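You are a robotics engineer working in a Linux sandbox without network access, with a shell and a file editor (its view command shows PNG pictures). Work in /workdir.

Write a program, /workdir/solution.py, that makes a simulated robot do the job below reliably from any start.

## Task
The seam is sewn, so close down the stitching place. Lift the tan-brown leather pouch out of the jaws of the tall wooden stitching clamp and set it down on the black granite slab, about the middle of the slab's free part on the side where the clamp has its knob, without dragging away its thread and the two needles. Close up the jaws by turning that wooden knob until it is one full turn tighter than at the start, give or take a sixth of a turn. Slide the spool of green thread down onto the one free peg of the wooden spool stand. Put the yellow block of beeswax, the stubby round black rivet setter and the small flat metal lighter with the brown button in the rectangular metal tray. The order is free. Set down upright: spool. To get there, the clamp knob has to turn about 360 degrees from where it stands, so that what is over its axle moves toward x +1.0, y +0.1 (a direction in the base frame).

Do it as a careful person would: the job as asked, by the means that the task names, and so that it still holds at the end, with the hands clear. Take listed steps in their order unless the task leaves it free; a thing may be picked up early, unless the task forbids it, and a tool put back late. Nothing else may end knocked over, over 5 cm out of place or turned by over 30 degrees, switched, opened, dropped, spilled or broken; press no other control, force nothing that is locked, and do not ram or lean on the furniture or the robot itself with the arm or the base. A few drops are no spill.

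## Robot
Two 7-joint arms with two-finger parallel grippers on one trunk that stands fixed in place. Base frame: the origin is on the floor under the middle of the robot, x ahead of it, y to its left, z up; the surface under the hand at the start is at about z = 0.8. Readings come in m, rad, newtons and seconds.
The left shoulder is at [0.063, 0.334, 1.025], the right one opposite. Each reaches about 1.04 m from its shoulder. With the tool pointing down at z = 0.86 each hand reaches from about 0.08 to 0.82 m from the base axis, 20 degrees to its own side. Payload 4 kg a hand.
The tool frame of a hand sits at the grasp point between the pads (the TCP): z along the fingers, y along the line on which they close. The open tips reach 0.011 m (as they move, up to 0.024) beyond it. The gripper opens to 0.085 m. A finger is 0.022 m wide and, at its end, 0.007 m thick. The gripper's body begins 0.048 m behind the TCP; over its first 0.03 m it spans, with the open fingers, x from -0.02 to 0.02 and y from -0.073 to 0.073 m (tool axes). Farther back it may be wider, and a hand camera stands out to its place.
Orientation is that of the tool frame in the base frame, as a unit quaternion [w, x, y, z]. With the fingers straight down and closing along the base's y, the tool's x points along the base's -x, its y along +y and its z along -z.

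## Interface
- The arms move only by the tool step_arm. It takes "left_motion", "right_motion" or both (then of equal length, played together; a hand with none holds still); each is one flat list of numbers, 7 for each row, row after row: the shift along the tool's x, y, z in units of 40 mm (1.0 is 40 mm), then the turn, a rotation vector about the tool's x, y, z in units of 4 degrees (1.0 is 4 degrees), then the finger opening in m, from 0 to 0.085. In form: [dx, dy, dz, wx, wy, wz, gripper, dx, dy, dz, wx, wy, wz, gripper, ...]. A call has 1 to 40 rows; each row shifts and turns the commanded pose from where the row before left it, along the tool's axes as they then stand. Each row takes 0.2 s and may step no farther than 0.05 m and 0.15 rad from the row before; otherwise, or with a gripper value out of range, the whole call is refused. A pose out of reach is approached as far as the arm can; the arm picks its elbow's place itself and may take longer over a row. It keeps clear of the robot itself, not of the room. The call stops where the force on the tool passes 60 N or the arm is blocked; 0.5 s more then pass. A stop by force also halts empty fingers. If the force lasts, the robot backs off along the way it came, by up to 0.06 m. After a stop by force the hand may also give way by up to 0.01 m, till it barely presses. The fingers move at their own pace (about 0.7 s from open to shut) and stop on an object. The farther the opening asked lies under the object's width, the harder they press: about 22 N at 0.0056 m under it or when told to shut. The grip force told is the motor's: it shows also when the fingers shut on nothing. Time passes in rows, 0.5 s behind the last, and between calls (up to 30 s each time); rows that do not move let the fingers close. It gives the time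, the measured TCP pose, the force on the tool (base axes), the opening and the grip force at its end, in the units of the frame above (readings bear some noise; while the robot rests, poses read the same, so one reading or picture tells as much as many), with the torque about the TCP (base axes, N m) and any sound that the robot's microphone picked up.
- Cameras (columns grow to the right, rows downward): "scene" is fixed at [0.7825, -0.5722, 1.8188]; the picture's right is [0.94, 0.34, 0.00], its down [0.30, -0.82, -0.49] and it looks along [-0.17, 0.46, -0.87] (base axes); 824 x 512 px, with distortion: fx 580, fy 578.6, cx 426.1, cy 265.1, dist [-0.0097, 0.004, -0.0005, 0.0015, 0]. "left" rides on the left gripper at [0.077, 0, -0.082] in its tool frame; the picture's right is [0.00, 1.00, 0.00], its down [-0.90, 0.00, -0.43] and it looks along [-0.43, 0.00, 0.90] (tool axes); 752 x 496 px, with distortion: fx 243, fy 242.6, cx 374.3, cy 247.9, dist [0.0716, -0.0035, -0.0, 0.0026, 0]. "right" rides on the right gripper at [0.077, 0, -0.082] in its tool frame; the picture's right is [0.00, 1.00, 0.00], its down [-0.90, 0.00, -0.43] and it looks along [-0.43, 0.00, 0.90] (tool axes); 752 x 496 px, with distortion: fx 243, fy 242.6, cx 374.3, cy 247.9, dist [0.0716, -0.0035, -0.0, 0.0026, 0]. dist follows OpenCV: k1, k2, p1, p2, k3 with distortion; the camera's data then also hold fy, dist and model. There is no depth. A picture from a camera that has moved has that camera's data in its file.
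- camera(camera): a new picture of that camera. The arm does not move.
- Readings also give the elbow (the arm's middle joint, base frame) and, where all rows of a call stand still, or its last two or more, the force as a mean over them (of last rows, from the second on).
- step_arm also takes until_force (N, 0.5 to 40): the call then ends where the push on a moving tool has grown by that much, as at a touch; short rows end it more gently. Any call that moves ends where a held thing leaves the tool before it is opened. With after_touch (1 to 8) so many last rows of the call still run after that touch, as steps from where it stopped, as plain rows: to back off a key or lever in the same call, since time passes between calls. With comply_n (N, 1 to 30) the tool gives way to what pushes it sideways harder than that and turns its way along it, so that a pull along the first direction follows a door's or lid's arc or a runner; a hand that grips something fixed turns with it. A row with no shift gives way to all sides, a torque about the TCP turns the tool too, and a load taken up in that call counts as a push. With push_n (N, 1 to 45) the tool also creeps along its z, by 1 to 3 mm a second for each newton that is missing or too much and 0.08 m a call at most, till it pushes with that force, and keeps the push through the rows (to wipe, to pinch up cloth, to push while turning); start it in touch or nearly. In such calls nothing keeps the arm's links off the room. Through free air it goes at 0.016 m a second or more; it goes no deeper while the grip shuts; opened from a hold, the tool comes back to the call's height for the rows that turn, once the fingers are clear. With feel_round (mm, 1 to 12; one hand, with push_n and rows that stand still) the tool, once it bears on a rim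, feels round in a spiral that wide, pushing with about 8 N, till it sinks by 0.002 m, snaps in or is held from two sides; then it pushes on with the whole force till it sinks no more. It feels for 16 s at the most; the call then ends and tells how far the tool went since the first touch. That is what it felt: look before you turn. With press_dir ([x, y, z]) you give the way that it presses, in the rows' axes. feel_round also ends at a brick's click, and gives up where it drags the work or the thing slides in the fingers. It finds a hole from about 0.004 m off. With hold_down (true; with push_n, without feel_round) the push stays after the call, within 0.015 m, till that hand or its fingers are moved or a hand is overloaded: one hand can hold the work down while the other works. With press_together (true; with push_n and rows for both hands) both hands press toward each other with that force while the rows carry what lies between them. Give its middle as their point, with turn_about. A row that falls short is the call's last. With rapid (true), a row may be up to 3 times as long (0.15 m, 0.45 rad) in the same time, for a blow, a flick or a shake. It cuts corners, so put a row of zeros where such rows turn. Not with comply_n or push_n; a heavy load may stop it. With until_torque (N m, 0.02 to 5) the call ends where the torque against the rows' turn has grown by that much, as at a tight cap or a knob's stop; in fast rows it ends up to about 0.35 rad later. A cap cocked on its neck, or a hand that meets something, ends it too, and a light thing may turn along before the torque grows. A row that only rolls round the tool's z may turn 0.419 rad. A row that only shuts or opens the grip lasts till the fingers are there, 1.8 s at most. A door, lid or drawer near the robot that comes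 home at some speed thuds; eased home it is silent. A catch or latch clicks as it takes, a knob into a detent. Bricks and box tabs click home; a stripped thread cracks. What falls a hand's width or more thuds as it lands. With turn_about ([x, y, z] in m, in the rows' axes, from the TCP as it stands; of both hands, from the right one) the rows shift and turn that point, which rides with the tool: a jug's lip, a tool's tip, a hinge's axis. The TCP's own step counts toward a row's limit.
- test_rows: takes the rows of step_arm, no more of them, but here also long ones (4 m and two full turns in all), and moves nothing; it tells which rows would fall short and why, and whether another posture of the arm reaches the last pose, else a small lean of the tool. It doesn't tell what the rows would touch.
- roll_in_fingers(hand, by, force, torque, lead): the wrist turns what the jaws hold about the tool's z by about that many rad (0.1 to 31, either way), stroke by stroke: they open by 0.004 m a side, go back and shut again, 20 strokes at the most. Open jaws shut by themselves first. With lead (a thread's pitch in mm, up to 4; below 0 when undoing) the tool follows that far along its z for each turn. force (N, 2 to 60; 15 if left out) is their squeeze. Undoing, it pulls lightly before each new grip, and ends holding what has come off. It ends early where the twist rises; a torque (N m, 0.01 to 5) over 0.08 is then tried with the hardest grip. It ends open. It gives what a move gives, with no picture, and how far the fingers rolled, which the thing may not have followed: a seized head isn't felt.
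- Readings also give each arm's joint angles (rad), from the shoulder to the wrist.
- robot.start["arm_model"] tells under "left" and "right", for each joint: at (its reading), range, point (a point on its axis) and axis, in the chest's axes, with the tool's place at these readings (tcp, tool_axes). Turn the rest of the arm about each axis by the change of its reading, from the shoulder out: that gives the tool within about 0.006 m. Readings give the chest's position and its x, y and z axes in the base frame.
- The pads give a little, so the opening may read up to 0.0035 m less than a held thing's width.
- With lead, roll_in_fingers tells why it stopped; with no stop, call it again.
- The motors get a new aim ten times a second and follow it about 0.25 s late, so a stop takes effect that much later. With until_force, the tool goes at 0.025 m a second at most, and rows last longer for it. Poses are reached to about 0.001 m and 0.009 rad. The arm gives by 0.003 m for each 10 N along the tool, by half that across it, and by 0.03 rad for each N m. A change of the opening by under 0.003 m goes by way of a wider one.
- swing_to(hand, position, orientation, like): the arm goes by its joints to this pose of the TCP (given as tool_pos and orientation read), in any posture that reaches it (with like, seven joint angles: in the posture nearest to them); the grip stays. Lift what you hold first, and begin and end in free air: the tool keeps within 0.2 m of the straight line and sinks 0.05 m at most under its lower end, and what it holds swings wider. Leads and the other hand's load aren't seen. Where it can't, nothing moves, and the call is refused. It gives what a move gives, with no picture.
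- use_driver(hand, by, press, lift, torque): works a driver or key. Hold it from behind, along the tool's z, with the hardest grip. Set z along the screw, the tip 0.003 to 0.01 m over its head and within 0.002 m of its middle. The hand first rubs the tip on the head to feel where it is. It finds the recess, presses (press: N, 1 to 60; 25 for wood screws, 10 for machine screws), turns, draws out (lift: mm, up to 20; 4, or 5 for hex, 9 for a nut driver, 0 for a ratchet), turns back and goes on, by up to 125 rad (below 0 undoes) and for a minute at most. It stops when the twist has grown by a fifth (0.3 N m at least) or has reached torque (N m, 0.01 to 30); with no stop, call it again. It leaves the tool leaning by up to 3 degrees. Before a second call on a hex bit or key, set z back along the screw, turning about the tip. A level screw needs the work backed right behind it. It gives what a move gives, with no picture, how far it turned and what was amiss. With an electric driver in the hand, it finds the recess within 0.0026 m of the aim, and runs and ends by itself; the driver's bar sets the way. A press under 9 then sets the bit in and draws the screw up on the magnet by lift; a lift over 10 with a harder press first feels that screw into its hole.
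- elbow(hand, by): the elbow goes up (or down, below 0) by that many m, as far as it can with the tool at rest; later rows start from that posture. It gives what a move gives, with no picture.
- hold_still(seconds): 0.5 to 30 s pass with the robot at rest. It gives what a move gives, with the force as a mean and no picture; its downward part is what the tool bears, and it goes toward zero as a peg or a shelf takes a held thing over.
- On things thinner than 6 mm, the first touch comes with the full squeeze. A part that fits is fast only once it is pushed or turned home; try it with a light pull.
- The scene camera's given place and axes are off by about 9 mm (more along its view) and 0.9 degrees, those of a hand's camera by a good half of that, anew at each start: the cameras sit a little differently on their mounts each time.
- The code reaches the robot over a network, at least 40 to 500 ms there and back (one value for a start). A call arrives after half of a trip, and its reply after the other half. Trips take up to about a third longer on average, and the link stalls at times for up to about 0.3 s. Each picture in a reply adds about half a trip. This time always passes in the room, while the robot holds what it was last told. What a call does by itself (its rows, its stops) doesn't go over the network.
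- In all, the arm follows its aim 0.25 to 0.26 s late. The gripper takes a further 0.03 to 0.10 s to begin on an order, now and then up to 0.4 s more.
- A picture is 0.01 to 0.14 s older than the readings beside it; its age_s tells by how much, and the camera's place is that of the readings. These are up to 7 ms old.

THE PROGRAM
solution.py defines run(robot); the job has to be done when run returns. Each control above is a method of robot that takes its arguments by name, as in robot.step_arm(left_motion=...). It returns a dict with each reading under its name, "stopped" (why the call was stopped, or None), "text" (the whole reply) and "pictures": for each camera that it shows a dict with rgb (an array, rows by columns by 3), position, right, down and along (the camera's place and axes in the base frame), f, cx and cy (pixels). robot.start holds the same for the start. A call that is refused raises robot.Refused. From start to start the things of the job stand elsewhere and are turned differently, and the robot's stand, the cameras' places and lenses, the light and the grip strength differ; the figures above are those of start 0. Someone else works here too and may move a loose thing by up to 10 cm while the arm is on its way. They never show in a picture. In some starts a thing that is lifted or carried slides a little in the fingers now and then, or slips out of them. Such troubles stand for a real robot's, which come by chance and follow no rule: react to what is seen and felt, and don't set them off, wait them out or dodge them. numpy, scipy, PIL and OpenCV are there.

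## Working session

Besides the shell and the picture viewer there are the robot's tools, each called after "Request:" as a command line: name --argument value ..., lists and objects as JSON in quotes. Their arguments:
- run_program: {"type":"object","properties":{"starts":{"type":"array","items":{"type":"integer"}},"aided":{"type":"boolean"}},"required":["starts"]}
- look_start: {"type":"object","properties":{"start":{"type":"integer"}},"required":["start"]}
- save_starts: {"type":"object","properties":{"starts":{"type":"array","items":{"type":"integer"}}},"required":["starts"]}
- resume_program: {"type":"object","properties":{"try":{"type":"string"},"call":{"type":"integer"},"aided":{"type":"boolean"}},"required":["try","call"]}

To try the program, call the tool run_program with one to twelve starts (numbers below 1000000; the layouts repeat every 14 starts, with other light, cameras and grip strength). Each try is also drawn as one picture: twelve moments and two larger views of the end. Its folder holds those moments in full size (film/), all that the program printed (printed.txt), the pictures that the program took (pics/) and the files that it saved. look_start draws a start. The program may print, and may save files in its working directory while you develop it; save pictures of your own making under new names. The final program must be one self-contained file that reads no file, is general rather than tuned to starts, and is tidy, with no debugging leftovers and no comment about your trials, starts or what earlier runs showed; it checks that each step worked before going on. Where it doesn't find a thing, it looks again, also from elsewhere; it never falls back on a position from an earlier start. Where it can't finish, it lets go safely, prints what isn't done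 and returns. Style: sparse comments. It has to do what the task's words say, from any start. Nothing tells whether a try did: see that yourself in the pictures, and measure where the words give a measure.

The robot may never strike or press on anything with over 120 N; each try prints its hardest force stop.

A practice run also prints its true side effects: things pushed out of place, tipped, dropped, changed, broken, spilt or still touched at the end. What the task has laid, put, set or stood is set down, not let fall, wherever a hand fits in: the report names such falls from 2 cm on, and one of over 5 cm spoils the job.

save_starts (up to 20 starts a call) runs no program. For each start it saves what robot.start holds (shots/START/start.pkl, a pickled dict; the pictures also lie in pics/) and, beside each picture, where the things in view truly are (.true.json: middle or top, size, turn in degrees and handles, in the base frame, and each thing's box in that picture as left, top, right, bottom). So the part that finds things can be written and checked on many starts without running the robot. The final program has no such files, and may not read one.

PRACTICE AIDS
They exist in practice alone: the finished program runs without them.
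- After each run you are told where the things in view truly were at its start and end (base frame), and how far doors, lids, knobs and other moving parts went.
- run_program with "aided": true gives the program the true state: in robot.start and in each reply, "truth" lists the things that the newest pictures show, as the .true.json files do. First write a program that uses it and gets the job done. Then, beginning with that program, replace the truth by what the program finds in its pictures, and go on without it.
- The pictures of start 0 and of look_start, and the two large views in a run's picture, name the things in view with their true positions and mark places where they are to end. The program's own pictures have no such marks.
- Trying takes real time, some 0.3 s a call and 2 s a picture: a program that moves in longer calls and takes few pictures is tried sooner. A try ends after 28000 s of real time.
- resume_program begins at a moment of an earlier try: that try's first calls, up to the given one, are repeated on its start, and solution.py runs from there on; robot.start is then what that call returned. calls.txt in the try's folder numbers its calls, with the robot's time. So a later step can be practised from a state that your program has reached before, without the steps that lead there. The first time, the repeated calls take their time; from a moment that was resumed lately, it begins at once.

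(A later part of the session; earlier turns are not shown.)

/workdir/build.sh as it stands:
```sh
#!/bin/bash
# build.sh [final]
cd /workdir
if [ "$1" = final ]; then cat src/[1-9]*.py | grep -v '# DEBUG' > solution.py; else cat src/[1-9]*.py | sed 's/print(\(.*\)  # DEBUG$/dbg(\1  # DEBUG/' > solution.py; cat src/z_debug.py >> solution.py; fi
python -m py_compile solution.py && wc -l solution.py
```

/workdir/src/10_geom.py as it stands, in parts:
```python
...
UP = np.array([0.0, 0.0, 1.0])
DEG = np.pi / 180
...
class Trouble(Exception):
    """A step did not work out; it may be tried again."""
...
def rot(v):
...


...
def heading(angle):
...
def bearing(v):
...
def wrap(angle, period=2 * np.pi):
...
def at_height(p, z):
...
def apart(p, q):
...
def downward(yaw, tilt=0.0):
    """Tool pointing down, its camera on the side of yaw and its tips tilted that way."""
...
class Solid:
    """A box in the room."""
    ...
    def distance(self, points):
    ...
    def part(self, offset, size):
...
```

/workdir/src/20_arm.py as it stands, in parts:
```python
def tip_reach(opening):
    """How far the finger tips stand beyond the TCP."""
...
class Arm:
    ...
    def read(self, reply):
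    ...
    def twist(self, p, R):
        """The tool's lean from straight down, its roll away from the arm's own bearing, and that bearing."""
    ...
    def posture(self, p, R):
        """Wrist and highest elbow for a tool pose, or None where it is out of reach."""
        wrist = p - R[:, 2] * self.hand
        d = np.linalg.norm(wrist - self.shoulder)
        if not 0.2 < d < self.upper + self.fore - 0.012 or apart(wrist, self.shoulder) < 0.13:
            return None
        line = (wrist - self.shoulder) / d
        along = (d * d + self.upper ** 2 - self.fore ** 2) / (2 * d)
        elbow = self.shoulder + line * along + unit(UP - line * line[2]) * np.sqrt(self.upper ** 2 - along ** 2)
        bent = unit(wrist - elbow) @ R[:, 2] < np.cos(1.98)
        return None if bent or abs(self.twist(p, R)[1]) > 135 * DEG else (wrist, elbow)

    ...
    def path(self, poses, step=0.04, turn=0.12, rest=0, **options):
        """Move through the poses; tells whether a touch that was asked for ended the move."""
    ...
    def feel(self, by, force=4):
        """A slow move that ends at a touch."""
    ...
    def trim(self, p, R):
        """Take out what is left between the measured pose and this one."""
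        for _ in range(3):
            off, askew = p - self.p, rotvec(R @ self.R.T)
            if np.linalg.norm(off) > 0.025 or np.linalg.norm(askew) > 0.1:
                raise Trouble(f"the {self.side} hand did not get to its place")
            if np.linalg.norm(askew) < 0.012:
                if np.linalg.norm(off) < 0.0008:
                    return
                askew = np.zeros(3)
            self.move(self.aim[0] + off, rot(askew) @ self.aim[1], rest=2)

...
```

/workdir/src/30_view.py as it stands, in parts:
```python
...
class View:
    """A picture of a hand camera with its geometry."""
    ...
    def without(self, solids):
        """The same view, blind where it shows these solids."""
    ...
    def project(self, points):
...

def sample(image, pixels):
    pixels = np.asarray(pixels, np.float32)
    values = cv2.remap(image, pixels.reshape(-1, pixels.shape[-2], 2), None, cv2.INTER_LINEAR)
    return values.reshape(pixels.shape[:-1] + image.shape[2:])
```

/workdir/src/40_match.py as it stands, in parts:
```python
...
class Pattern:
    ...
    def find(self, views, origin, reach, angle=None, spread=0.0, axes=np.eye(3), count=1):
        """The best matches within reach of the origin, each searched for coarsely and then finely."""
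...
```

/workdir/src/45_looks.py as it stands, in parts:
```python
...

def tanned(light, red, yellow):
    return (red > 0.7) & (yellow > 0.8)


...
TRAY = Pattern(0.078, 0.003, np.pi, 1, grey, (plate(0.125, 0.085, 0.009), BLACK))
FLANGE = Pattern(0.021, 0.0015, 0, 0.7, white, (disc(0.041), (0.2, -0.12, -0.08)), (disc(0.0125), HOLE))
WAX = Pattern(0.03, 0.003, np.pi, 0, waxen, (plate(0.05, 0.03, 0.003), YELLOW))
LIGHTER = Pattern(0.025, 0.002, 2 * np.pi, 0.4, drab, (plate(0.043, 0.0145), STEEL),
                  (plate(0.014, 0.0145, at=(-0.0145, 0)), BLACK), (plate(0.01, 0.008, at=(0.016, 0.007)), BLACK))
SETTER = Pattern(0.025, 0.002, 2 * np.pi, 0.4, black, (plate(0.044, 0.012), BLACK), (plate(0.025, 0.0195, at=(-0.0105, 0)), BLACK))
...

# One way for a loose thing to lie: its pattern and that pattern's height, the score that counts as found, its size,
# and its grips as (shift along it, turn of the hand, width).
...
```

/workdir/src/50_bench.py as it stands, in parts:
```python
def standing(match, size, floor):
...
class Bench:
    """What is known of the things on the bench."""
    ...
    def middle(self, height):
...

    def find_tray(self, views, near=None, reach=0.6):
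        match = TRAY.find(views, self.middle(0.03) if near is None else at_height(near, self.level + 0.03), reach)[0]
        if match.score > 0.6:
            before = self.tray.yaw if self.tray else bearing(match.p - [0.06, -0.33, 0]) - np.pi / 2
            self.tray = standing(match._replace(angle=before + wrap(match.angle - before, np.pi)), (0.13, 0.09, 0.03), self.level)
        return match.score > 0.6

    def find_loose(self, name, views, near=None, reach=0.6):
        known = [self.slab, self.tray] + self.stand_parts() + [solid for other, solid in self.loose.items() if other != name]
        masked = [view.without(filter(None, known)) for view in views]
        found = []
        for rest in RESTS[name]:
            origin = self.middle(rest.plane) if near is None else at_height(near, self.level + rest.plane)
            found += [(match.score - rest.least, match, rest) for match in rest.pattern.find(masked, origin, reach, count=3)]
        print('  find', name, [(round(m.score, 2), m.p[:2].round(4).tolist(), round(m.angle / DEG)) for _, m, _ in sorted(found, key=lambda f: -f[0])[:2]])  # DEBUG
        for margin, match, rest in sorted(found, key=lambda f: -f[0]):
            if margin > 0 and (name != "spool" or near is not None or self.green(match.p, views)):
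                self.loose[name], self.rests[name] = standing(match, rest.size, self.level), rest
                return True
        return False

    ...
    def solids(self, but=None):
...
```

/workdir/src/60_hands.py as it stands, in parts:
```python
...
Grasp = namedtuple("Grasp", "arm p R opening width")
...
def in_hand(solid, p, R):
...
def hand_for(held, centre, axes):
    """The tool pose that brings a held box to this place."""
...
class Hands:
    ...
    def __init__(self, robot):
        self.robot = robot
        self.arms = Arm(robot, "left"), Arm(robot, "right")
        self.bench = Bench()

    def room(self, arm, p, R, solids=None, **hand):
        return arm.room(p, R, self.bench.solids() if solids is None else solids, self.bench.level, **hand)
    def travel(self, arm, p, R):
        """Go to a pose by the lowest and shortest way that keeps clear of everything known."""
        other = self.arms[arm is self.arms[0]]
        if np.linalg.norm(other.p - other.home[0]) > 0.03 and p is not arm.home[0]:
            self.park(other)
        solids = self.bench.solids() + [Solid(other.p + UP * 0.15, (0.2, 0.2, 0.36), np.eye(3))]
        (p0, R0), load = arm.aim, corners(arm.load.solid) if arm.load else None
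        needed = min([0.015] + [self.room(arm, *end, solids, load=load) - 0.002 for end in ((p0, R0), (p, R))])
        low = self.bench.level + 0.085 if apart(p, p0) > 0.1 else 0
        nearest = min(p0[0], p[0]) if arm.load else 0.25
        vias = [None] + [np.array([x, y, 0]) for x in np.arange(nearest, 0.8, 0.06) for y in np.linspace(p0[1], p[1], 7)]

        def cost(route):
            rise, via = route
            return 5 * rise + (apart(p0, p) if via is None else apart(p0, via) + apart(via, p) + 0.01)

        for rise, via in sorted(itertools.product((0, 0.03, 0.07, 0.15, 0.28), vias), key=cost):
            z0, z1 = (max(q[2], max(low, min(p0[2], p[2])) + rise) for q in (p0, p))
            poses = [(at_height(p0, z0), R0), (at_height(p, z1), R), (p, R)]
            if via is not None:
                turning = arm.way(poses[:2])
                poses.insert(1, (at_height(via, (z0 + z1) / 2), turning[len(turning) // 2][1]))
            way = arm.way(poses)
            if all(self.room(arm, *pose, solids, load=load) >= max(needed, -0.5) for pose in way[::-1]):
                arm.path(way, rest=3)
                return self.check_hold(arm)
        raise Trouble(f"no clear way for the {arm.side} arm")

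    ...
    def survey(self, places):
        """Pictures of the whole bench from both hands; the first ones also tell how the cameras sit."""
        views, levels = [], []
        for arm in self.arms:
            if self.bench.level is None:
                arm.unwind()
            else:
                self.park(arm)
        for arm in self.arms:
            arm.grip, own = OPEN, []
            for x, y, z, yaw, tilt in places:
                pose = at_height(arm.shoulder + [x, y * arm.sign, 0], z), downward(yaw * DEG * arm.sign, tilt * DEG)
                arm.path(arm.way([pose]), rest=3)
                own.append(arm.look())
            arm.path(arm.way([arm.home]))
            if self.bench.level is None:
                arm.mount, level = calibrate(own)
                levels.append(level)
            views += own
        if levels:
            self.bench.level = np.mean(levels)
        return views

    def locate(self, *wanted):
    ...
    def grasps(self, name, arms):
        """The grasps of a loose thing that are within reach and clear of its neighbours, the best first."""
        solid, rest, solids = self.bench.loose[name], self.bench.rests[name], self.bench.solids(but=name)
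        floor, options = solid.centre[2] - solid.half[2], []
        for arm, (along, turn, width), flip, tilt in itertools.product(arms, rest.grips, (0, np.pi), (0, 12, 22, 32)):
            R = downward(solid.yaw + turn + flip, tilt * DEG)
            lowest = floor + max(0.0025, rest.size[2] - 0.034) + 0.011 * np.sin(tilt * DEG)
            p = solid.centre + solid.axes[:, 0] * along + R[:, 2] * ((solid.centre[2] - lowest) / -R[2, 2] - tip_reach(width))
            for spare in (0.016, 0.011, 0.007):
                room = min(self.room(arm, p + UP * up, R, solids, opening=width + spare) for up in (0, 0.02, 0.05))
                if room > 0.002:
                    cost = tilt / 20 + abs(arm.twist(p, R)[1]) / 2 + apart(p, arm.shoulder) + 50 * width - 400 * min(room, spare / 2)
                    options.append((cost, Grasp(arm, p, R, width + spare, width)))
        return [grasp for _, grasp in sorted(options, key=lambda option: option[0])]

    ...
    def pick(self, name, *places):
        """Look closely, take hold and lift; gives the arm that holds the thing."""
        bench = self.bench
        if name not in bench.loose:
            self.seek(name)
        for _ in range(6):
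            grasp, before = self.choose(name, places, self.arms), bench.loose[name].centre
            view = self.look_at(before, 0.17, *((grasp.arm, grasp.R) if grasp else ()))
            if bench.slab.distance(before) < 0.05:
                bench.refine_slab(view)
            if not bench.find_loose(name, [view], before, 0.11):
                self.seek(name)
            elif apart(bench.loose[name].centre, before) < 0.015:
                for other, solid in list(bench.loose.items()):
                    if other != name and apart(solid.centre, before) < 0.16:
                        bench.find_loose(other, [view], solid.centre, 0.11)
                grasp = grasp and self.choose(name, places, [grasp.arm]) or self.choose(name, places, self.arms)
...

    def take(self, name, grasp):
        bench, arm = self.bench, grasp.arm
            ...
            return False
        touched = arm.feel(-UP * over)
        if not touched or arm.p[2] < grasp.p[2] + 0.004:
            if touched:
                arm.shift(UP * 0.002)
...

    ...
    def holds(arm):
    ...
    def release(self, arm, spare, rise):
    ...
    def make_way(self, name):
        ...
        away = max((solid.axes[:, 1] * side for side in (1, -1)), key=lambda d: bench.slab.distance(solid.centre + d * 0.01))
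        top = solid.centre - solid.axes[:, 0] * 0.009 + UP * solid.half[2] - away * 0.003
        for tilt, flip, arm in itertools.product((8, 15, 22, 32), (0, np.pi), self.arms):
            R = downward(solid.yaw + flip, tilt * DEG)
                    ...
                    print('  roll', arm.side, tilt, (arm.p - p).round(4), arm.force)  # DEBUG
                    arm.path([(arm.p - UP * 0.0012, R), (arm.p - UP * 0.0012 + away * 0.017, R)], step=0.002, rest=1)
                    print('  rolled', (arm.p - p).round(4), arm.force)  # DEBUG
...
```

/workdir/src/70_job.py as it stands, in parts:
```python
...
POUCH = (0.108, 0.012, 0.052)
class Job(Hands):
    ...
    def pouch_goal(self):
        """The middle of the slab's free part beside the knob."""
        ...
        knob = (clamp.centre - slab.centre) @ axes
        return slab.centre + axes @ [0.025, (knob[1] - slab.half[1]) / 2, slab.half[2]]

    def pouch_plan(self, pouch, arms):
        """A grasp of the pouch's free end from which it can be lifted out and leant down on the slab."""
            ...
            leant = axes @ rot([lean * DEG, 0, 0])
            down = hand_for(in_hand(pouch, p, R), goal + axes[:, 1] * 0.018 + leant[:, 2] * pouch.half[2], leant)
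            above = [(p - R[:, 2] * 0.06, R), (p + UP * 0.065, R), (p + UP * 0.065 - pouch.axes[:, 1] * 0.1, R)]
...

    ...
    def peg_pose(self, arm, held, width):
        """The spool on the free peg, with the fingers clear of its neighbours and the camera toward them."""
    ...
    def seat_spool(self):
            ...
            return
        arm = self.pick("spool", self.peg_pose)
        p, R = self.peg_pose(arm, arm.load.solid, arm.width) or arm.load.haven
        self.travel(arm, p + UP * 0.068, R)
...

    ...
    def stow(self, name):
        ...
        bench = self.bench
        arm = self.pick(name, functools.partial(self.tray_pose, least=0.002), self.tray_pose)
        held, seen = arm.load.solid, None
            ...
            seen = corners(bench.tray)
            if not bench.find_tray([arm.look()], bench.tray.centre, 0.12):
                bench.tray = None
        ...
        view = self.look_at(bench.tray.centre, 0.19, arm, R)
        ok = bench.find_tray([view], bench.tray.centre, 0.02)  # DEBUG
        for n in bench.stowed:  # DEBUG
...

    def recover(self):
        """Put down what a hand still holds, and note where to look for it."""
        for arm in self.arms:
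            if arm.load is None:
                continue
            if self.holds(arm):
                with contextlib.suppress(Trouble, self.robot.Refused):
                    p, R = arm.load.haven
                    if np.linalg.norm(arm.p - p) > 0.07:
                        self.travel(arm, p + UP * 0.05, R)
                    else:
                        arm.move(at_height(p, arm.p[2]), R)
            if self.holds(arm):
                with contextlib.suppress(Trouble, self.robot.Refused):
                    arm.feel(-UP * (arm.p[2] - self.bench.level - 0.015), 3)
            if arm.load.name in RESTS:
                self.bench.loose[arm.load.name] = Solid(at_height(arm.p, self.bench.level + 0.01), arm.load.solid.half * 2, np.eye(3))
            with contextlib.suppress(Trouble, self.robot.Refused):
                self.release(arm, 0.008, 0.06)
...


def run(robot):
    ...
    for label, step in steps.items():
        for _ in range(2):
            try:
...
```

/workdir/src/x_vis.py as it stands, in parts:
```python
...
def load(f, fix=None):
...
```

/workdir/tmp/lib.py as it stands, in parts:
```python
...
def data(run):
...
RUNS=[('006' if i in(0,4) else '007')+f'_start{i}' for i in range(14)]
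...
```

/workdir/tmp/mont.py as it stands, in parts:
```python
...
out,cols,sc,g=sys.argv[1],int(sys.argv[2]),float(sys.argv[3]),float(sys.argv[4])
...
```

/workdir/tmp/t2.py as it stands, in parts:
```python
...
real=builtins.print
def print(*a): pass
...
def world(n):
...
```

View /workdir/tmp/a.png

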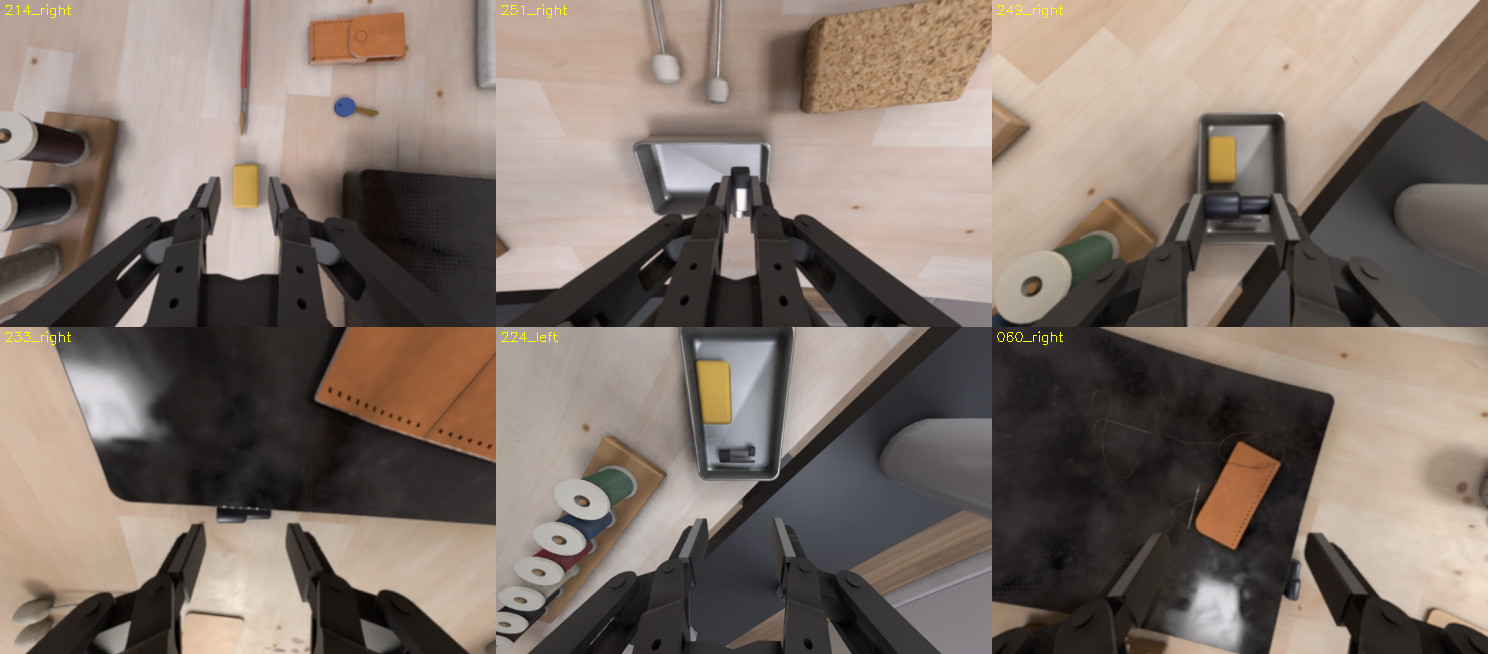

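View /workdir/tmp/b.png

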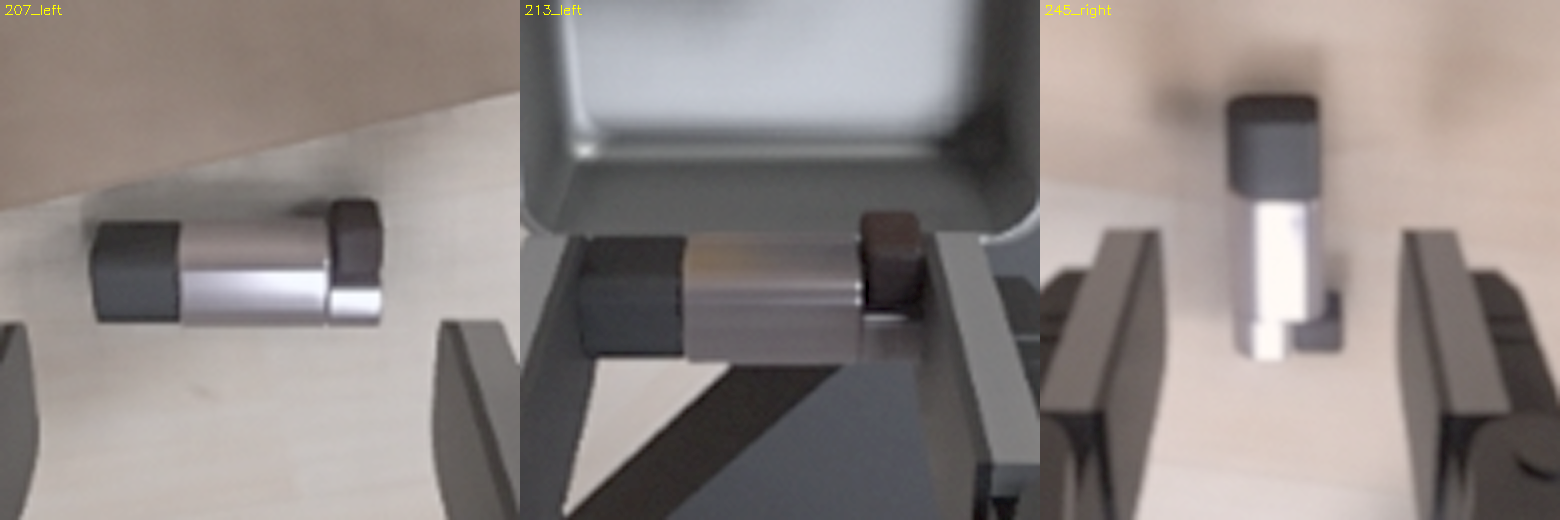

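```bash
cd /workdir && cat > tmp/sub.py <<'E'
def sub(f,a,b,n=1):
    f='/workdir/src/'+f if '/' not in f else f
    s=open(f).read(); assert s.count(a)==n,(f,a,s.count(a)); open(f,'w').write(s.replace(a,b))
def cut(f,a,b,new):
    f='/workdir/src/'+f
    s=open(f).read(); i=s.index(a); j=s.index(b,i+1) if b else len(s); open(f,'w').write(s[:i]+new+s[j:])
E
python - <<'E'
exec(open('tmp/sub.py').read())
sub('20_arm.py','if not 0.2 < d <','if not 0.26 < d <')
cut('45_looks.py','# One way for a loose',None,'''# One way for a loose thing to lie: its pattern and that pattern's height, the score that counts as found, its size and its grips.
Rest = namedtuple("Rest", "pattern plane least size grips")
Grip = namedtuple("Grip", "width turn along across cost", defaults=(0, 0, 0, 0))
STANDING = Rest(FLANGE, 0.047, 0.58, (0.041, 0.041, 0.047), [Grip(0.041, turn) for turn in range(0, 180, 15)])
RESTS = {
    "setter": [Rest(SETTER, 0.01, 0.6, (0.044, 0.0195, 0.0195),
                    [Grip(0.0195, along=-0.007)] + [Grip(0.044, 90, across=k, cost=1) for k in (0, 0.004, -0.004)])],
    "lighter": [Rest(LIGHTER, 0.009, 0.52, (0.042, 0.02, 0.013), [Grip(0.0145, along=-0.004), Grip(0.042, 90, across=-0.003, cost=9)])],
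    "wax": [Rest(WAX, 0.013, 0.55, (0.05, 0.03, 0.018), [Grip(0.03), Grip(0.05, 90, cost=1)])],
    "spool": [STANDING],
}


''')
cut('60_hands.py','        for arm, (along, turn, width), flip','        return [grasp for _','''        for arm, grip, flip, tilt in itertools.product(arms, rest.grips, (0, 180), (0, 12, 22, 32)):
            R = downward(solid.yaw + (grip.turn + flip) * DEG, tilt * DEG)
            lowest = floor + max(0.0025, rest.size[2] - 0.034) + 0.011 * np.sin(tilt * DEG)
            depth = (solid.centre[2] - lowest) / -R[2, 2] - tip_reach(grip.width)
            p = solid.centre + solid.axes @ [grip.along, grip.across, 0] + R[:, 2] * depth
            for spare in (0.016, 0.011, 0.007):
                room = min(self.room(arm, p + UP * up, R, solids, opening=grip.width + spare) for up in (0, 0.02, 0.065))
                if room > 0.002:
                    cost = grip.cost + tilt / 20 + abs(arm.twist(p, R)[1]) / 2 + apart(p, arm.shoulder) - 400 * min(room, spare / 2)
                    options.append((cost, Grasp(arm, p, R, grip.width + spare, grip.width)))
''')
sub('60_hands.py','''        touched = arm.feel(-UP * over)
''','''        touched = arm.feel(-UP * over)
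        if touched: print('  touched', (arm.p - grasp.p).round(4), arm.force)  # DEBUG
''')
sub('60_hands.py','nearest = min(p0[0], p[0]) if arm.load else 0.25','nearest = min([p0[0], p[0]] + [solid.centre[0] for solid in self.bench.solids()]) if arm.load else 0.25')
sub('60_hands.py','''        top = solid.centre - solid.axes[:, 0] * 0.009 + UP * solid.half[2] - away * 0.003
''','''        lead = np.clip(bench.slab.distance(solid.centre) - 0.016, -0.002, 0.005)
        top = solid.centre - solid.axes[:, 0] * 0.009 + UP * solid.half[2] - away * lead
''')
sub('60_hands.py','''arm.path([(arm.p - UP * 0.0012, R), (arm.p - UP * 0.0012 + away * 0.017, R)], step=0.002, rest=1)''','''pressed = arm.p - UP * 0.0012
                    arm.path([(pressed, R), (pressed + away * 2 * (lead + 0.006), R)], step=0.002, rest=1)''')
sub('60_hands.py','for _ in range(6):','for _ in range(7):')
cut('50_bench.py','    def find_tray','    def find_loose','''    def find_tray(self, views, reach=None):
        """Find the tray anywhere, or again within reach of where it was; there a part of its rim is enough."""
        origin = self.tray.centre + UP * 0.015 if reach else self.middle(0.03)
        match = TRAY.find(views, origin, reach or 0.6)[0]
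        print('  tray', round(match.score, 2), (match.p - origin).round(4))  # DEBUG
        found = match.score > (0.3 if reach and apart(match.p, origin) < 0.008 else 0.6)
        if found:
            before = self.tray.yaw if self.tray else bearing(match.p - [0.06, -0.33, 0]) - np.pi / 2
            self.tray = standing(match._replace(angle=before + wrap(match.angle - before, np.pi)), (0.13, 0.09, 0.03), self.level)
        return found

''')
sub('70_job.py','bench.find_tray([arm.look()], bench.tray.centre, 0.12)','bench.find_tray([arm.look()], 0.12)')
sub('70_job.py','bench.find_tray([view], bench.tray.centre, 0.02)','bench.find_tray([view], 0.02)')
sub('70_job.py','goal + axes[:, 1] * 0.018 +','goal + axes @ [0.018, 0.012, 0] +')
E
cat > src/z_debug.py <<'E'


def dbg(*a):
    with open('dbg.txt', 'a') as f:
        print(*a, file=f)
np.set_printoptions(suppress=True, linewidth=200)
import pickle
_look = Arm.look
_looks = []
def look(self):
    held = self.load and (self.load.solid.centre, self.load.solid.half, self.load.solid.axes)
    _looks.append((self.side, self.p, self.R, self.width, self.mount, held))
    pickle.dump(_looks, open('looks.pkl', 'wb'))
    dbg('    [pic', len(_looks) - 1, self.side + ']') if len(_looks) > 10 else None
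    return _look(self)
Arm.look = look
E
cat >> tmp/lib.py <<'E'
def pics(run): return [f for f in sorted(glob.glob(f'/workdir/runs/{run}/pics/*.png')) if not os.path.basename(f).startswith('000')]
def looks(run):
    L=pickle.load(open(f'/workdir/runs/{run}/looks.pkl','rb')); out=[]
    mounts={l[0]:l[4] for l in L}
    for f,(side,p,R,w,m,held) in zip(pics(run),L):
        pic=json.load(open(f[:-4]+'.json')); pic['rgb']=cv2.imread(f)[...,::-1]
        v=View(pic,(p,R),w,mounts[side])
        if held: v=v.without([Solid(p+R@held[0],held[1]*2+0.006,R@held[2])])
        v.tool=(p,R); v.held=held; out.append(v)
    return out
E
cat > tmp/p.sh <<'E'
#!/bin/bash
# p.sh run cols scale idx[@crop]...
r=$1; c=$2; s=$3; shift 3; fs=($(ls /workdir/runs/$r/pics/*.png | grep -v '/000_')); a=()
for i in "$@"; do n=${i%%@*}; x=""; [[ $i == *@* ]] && x="@${i#*@}"; a+=("${fs[$n]}$x"); done
python /workdir/tmp/mont.py /workdir/tmp/a.png $c $s 0.8 "${a[@]}"
E
chmod +x tmp/p.sh; ./build.sh; cat >> tmp/t2.py <<'E'
    pouch=b.clamp.part((0.1473, 0.0345, 0.18), POUCH)
    arm,p,R,down=job.pouch_plan(pouch, sorted(job.arms, key=lambda a: apart(a.shoulder, b.clamp.centre - EY * 0.1)))
    real('    pouch',arm.side,np.round(arm.twist(*down)[0]/DEG),(job.pouch_goal()-b.clamp.centre).round(3), job.room(arm,p - R[:, 2] * 0.07 - EY * 0.06, rot(UP * 28 * DEG) @ R,opening=0.04).round(3))
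E
python tmp/t2.py
```

```text
1237 solution.py
0 roll | spool l w41 t0 tw85 1s | wax r w50 t32 tw13 [18, 22] y180 r4.0 1s | lighter r w14 t0 tw3 [-36, 16] y-90 r3.5 0s | setter r w20 t22 tw8 [-14, -16] y90 r1.0 2s
    pouch right [ 25. -53.   0.] [ 0.182 -0.074 -0.05 ] 0.035
1 roll | spool l w41 t0 tw75 1s | wax l w30 t12 tw-51 [28, 12] y-90 r4.0 0s | lighter l w14 t0 tw-43 [-36, 16] y90 r3.5 0s | setter r w20 t22 tw90 [-14, -14] y90 r2.3 0s
    pouch left [ 15. -53.   0.] [ 0.183 -0.074 -0.05 ] 0.035
2 spool l w41 t0 tw94 1s | wax l w30 t0 tw47 [28, 12] y90 r4.0 0s | lighter l w42 t0 tw-47 [-44, 2] y-90 r4.0 0s | setter NONE(33)
    pouch right [ 29. -48.   0.] [ 0.183 -0.074 -0.05 ] 0.035
3 spool l w41 t0 tw93 1s | wax l w50 t0 tw-74 [18, 22] y0 r4.0 0s | lighter l w42 t0 tw20 [-44, 2] y-90 r4.0 0s | setter r w44 t12 tw-99 [-20, 2] y-90 r2.5 0s
    pouch right [ 29. -48.   0.] [ 0.183 -0.074 -0.05 ] 0.035
4 spool l w41 t0 tw49 1s | wax l w30 t0 tw-23 [28, 12] y-90 r4.0 0s | lighter l w14 t0 tw-15 [-36, 16] y90 r3.5 0s | setter l w44 t0 tw72 [-10, 0] y90 r5.0 1s
    pouch left [ 29. -48.   0.] [ 0.183 -0.074 -0.05 ] 0.035
5 spool l w41 t0 tw69 1s | wax l w30 t0 tw33 [28, 12] y90 r4.0 0s | lighter r w14 t0 tw-53 [-36, 16] y90 r3.5 0s | setter l w44 t12 tw-64 [-10, 0] y90 r5.0 1s
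    pouch left [ 29. -48.   0.] [ 0.183 -0.074 -0.05 ] 0.035
6 roll | spool l w41 t0 tw62 1s | wax l w30 t0 tw87 [28, 12] y90 r4.0 0s | lighter r w14 t0 tw-17 [-36, 16] y90 r3.5 0s | setter l w20 t12 tw99 [-12, -16] y90 r2.7 0s
    pouch left [ 29. -48.   0.] [ 0.183 -0.073 -0.05 ] 0.035
7 roll | spool l w41 t0 tw62 1s | wax l w30 t0 tw87 [28, 12] y90 r4.0 0s | lighter r w14 t0 tw-20 [-36, 16] y90 r3.5 0s | setter l w20 t12 tw98 [-12, -16] y90 r2.7 0s
    pouch left [ 28. -48.   0.] [ 0.184 -0.073 -0.05 ] 0.035
8 spool r w41 t22 tw-1 1s | wax l w30 t0 tw-87 [28, 12] y-90 r4.0 0s | lighter l w14 t0 tw-87 [-36, 16] y90 r3.5 1s | setter r w44 t22 tw103 [-10, 0] y90 r5.0 1s
    pouch left [ 29. -48.   0.] [ 0.181 -0.074 -0.05 ] 0.035
9 roll | spool l w41 t0 tw78 1s | wax l w30 t0 tw89 [28, 12] y90 r4.0 1s | lighter l w14 t0 tw89 [-36, 16] y90 r3.5 1s | setter r w20 t12 tw13 [-12, -16] y90 r2.7 0s
    pouch left [ 28. -48.   0.] [ 0.183 -0.074 -0.05 ] 0.035
10 roll | spool l w41 t0 tw65 1s | wax l w30 t0 tw42 [28, 12] y90 r4.0 0s | lighter l w14 t0 tw37 [-36, 16] y90 r3.5 0s | setter r w20 t22 tw-65 [-14, -14] y90 r2.2 1s
    pouch left [ 28. -48.   0.] [ 0.183 -0.073 -0.05 ] 0.035
11 spool l w41 t0 tw54 1s | wax l w30 t12 tw98 [32, 8] y0 r4.0 0s | lighter l w14 t0 tw8 [-36, 16] y90 r3.5 1s | setter l w44 t0 tw4 [-18, -22] y-0 r5.0 1s
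    pouch left [ 29. -48.   0.] [ 0.182 -0.074 -0.05 ] 0.035
12 spool l w41 t0 tw94 1s | wax r w30 t0 tw3 [28, 12] y90 r4.0 0s | lighter l w14 t0 tw75 [-36, 16] y90 r3.5 0s | setter r w44 t0 tw85 [-10, 0] y90 r5.0 1s
    pouch right [ 29. -48.   0.] [ 0.182 -0.074 -0.05 ] 0.035
13 roll | spool l w41 t0 tw73 1s | wax l w30 t0 tw85 [28, 12] y90 r4.0 0s | lighter l w14 t0 tw83 [-36, 16] y-90 r3.5 1s | setter r w20 t12 tw-9 [-12, -16] y90 r2.7 1s
    pouch left [ 28. -48.   0.] [ 0.184 -0.073 -0.05 ] 0.034
```

```bash
cd /workdir && python - <<'E'
exec(open('tmp/sub.py').read())
sub('45_looks.py','Grip(0.05, 90, cost=1)','Grip(0.05, 90, cost=3)')
sub('70_job.py','goal + axes @ [0.018, 0.012, 0] +','goal + axes[:, 1] * 0.016 +')
sub('70_job.py','[0.025, (knob[1] - slab.half[1]) / 2, slab.half[2]]','[0.04, (knob[1] - slab.half[1]) / 2 - 0.004, slab.half[2]]')
sub('60_hands.py','''        self.bench = Bench()
''','''        self.bench = Bench()
        self.overview = []
''')
sub('60_hands.py','''            self.bench.level = np.mean(levels)
''','''            self.bench.level = np.mean(levels)
        self.overview = views
''')
sub('60_hands.py','''    def take(self, name, grasp):''','''    def spare_pose(self, arm, held, width):
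        """A bare spot of the bench within easy reach of both arms."""
        bench, solids = self.bench, self.bench.solids()
        middle = np.array([0.42, 0, bench.level])
        spots = [middle + [x, y, 0] for x in np.arange(-0.12, 0.19, 0.03) for y in np.arange(-0.3, 0.31, 0.03)]
        around = np.array([heading(k * 45 * DEG) * r for k in range(8) for r in (0.02, 0.05)])
        for spot in sorted(spots, key=lambda spot: apart(spot, middle)):
            if min(solid.distance(spot) for solid in solids) > 0.06 and all(bare(*tone) for tone in tones_at(self.overview, spot + around)):
                poses = [hand_for(held, spot + UP * held.half[2], rot(UP * turn * DEG)) for turn in range(0, 360, 30)]
                poses = [(p, R) for p, R in poses if min(self.room(arm, p + UP * up, R, opening=width + 0.01) for up in (0, 0.06)) > 0.01]
                if poses:
                    return min(poses, key=lambda pose: abs(arm.twist(*pose)[1]))
        return None

    def fetch(self, name, *places):
        """Pick a thing up so that it can go to one of the places; if need be, it changes hands by way of the bench."""
        for _ in range(3):
            arm = self.pick(name, *places, self.spare_pose)
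            load = arm.load
            if any(place(arm, load.solid, load.width) for place in places):
                return arm
            print('  relay', name)  # DEBUG
            arm.load = load._replace(haven=self.spare_pose(arm, load.solid, load.width) or load.haven)
            self.put_down(arm)
        raise Trouble(f"no hand can bring the {name} to its place")

    def put_down(self, arm):
        p, R = arm.load.haven
        if apart(arm.p, p) > 0.01:
            self.travel(arm, p + UP * 0.04, R)
        arm.feel(-UP * (arm.p[2] - p[2] + 0.006), 3)
        self.let_go(arm)

    def let_go(self, arm):
        """Open the hand, and note where to look for what it held."""
        name, held = arm.load.name, arm.load.solid
        centre = at_height(arm.p + arm.R @ held.centre, self.bench.level + held.half[2])
        self.bench.loose[name] = Solid(centre, held.half * 2, rot(UP * bearing(arm.R @ held.axes[:, 0])))
        self.release(arm, 0.008, 0.06)

    def take(self, name, grasp):''')
sub('30_view.py','''def sample(''','''def tones_at(views, points):
    """The tone at each point, as most of the views show it."""
    tones = np.ma.stack([np.ma.array(sample(view.tone, pixels), mask=np.repeat(sample(view.clear, pixels) < 255, 3))
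                         for view in views for pixels in [view.project(points)]])
    return np.ma.median(tones, axis=0).filled(np.nan)


def sample(''')
sub('45_looks.py','''def tanned(''','''def bare(light, red, yellow):
    return (light > -0.3) & (abs(red) < 0.2) & (abs(yellow) < 0.3)


def tanned(''')
sub('70_job.py','self.pick("spool", self.peg_pose)','self.fetch("spool", self.peg_pose)')
sub('70_job.py','self.pick(name, functools','self.fetch(name, functools')
sub('70_job.py','self.peg_pose(arm, arm.load.solid, arm.width) or arm.load.haven','self.peg_pose(arm, arm.load.solid, arm.load.width)')
cut('70_job.py','    def recover','def run','''    def recover(self):
        """Put down what a hand still holds: where it is safe, or else right below."""
        for arm in self.arms:
            if arm.load and self.holds(arm):
                with contextlib.suppress(Trouble, self.robot.Refused):
                    self.put_down(arm)
            if arm.load and self.holds(arm):
                with contextlib.suppress(Trouble, self.robot.Refused):
                    arm.feel(-UP * (arm.p[2] - self.bench.level - 0.015), 3)
            if arm.load:
                arm.look()  # DEBUG
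                self.robot.camera(camera="scene")  # DEBUG
                with contextlib.suppress(Trouble, self.robot.Refused):
                    self.let_go(arm)
                arm.load = None


''')
sub('70_job.py','for _ in range(2):','for _ in range(3):')
sub('tmp/lib.py',"if not os.path.basename(f).startswith('000')]","if not os.path.basename(f).startswith('000') and 'scene' not in f]")
sub('tmp/p.sh',"grep -v '/000_'","grep -v -e '/000_' -e scene")
E
./build.sh; cat > tmp/t3.py <<'E'
__name__='x'
exec(open('tmp/t2.py').read())
ims=[]
for n in range(14):
    job=world(n); b=job.bench; d,V=data(RUNS[n]); job.overview=d['survey']
    held=in_hand(Solid([0,0,0],(0.05,0.03,0.018),np.eye(3)),UP*0.015,downward(0))
    t=time.time(); o=[job.spare_pose(a,held,0.03) for a in job.arms]; real(n,[x and x[0].round(2) for x in o],round(time.time()-t,1))
    pouch=b.clamp.part((0.1473, 0.0345, 0.18), POUCH)
    arm,p,R,down=job.pouch_plan(pouch, sorted(job.arms, key=lambda a: apart(a.shoulder, b.clamp.centre - EY * 0.1)))
    real('    pouch',arm.side,np.round(arm.twist(*down)[0]/DEG),(job.pouch_goal()-b.clamp.centre).round(3))
E
python tmp/t3.py
```

```text
1284 solution.py
0 [array([ 0.42, -0.15,  0.82]), array([ 0.42, -0.15,  0.82])] 0.3
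    pouch right [ 25. -53.   0.] [ 0.197 -0.078 -0.05 ]
1 [array([ 0.45, -0.  ,  0.83]), array([ 0.45, -0.  ,  0.83])] 0.1
    pouch left [ 15. -53.   0.] [ 0.198 -0.078 -0.05 ]
2 [array([ 0.42, -0.09,  0.82]), array([ 0.42, -0.09,  0.82])] 0.1
    pouch right [ 29. -48.   0.] [ 0.198 -0.077 -0.05 ]
3 [array([ 0.45, -0.12,  0.82]), array([ 0.45, -0.12,  0.82])] 0.1
    pouch right [ 29. -48.   0.] [ 0.198 -0.077 -0.05 ]
4 [array([ 0.42, -0.  ,  0.82]), array([ 0.42, -0.  ,  0.82])] 0.1
    pouch left [ 29. -48.   0.] [ 0.199 -0.078 -0.05 ]
5 [array([ 0.42, -0.  ,  0.82]), array([ 0.42, -0.  ,  0.82])] 0.0
    pouch left [ 29. -48.   0.] [ 0.198 -0.077 -0.05 ]
6 [array([0.42, 0.03, 0.82]), array([0.42, 0.03, 0.82])] 0.1
    pouch left [ 29. -48.   0.] [ 0.199 -0.077 -0.05 ]
7 [array([ 0.42, -0.  ,  0.82]), array([ 0.42, -0.  ,  0.82])] 0.1
    pouch left [ 28. -48.   0.] [ 0.199 -0.077 -0.05 ]
8 [array([ 0.42, -0.  ,  0.82]), array([ 0.42, -0.  ,  0.82])] 0.1
    pouch left [ 29. -48.   0.] [ 0.196 -0.078 -0.05 ]
9 [array([ 0.36, -0.06,  0.83]), array([ 0.36, -0.06,  0.83])] 0.1
    pouch left [ 28. -48.   0.] [ 0.198 -0.077 -0.05 ]
10 [array([ 0.45, -0.  ,  0.82]), array([ 0.45, -0.  ,  0.82])] 0.1
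    pouch left [ 28. -48.   0.] [ 0.198 -0.077 -0.05 ]
11 [array([ 0.42, -0.  ,  0.82]), array([ 0.42, -0.  ,  0.82])] 0.1
    pouch left [ 29. -48.   0.] [ 0.197 -0.078 -0.05 ]
12 [array([ 0.42, -0.09,  0.82]), array([ 0.42, -0.09,  0.82])] 0.1
    pouch right [ 29. -48.   0.] [ 0.197 -0.078 -0.05 ]
13 [array([ 0.42, -0.  ,  0.82]), array([ 0.42, -0.  ,  0.82])] 0.1
    pouch left [ 28. -48.   0.] [ 0.199 -0.076 -0.05 ]
```

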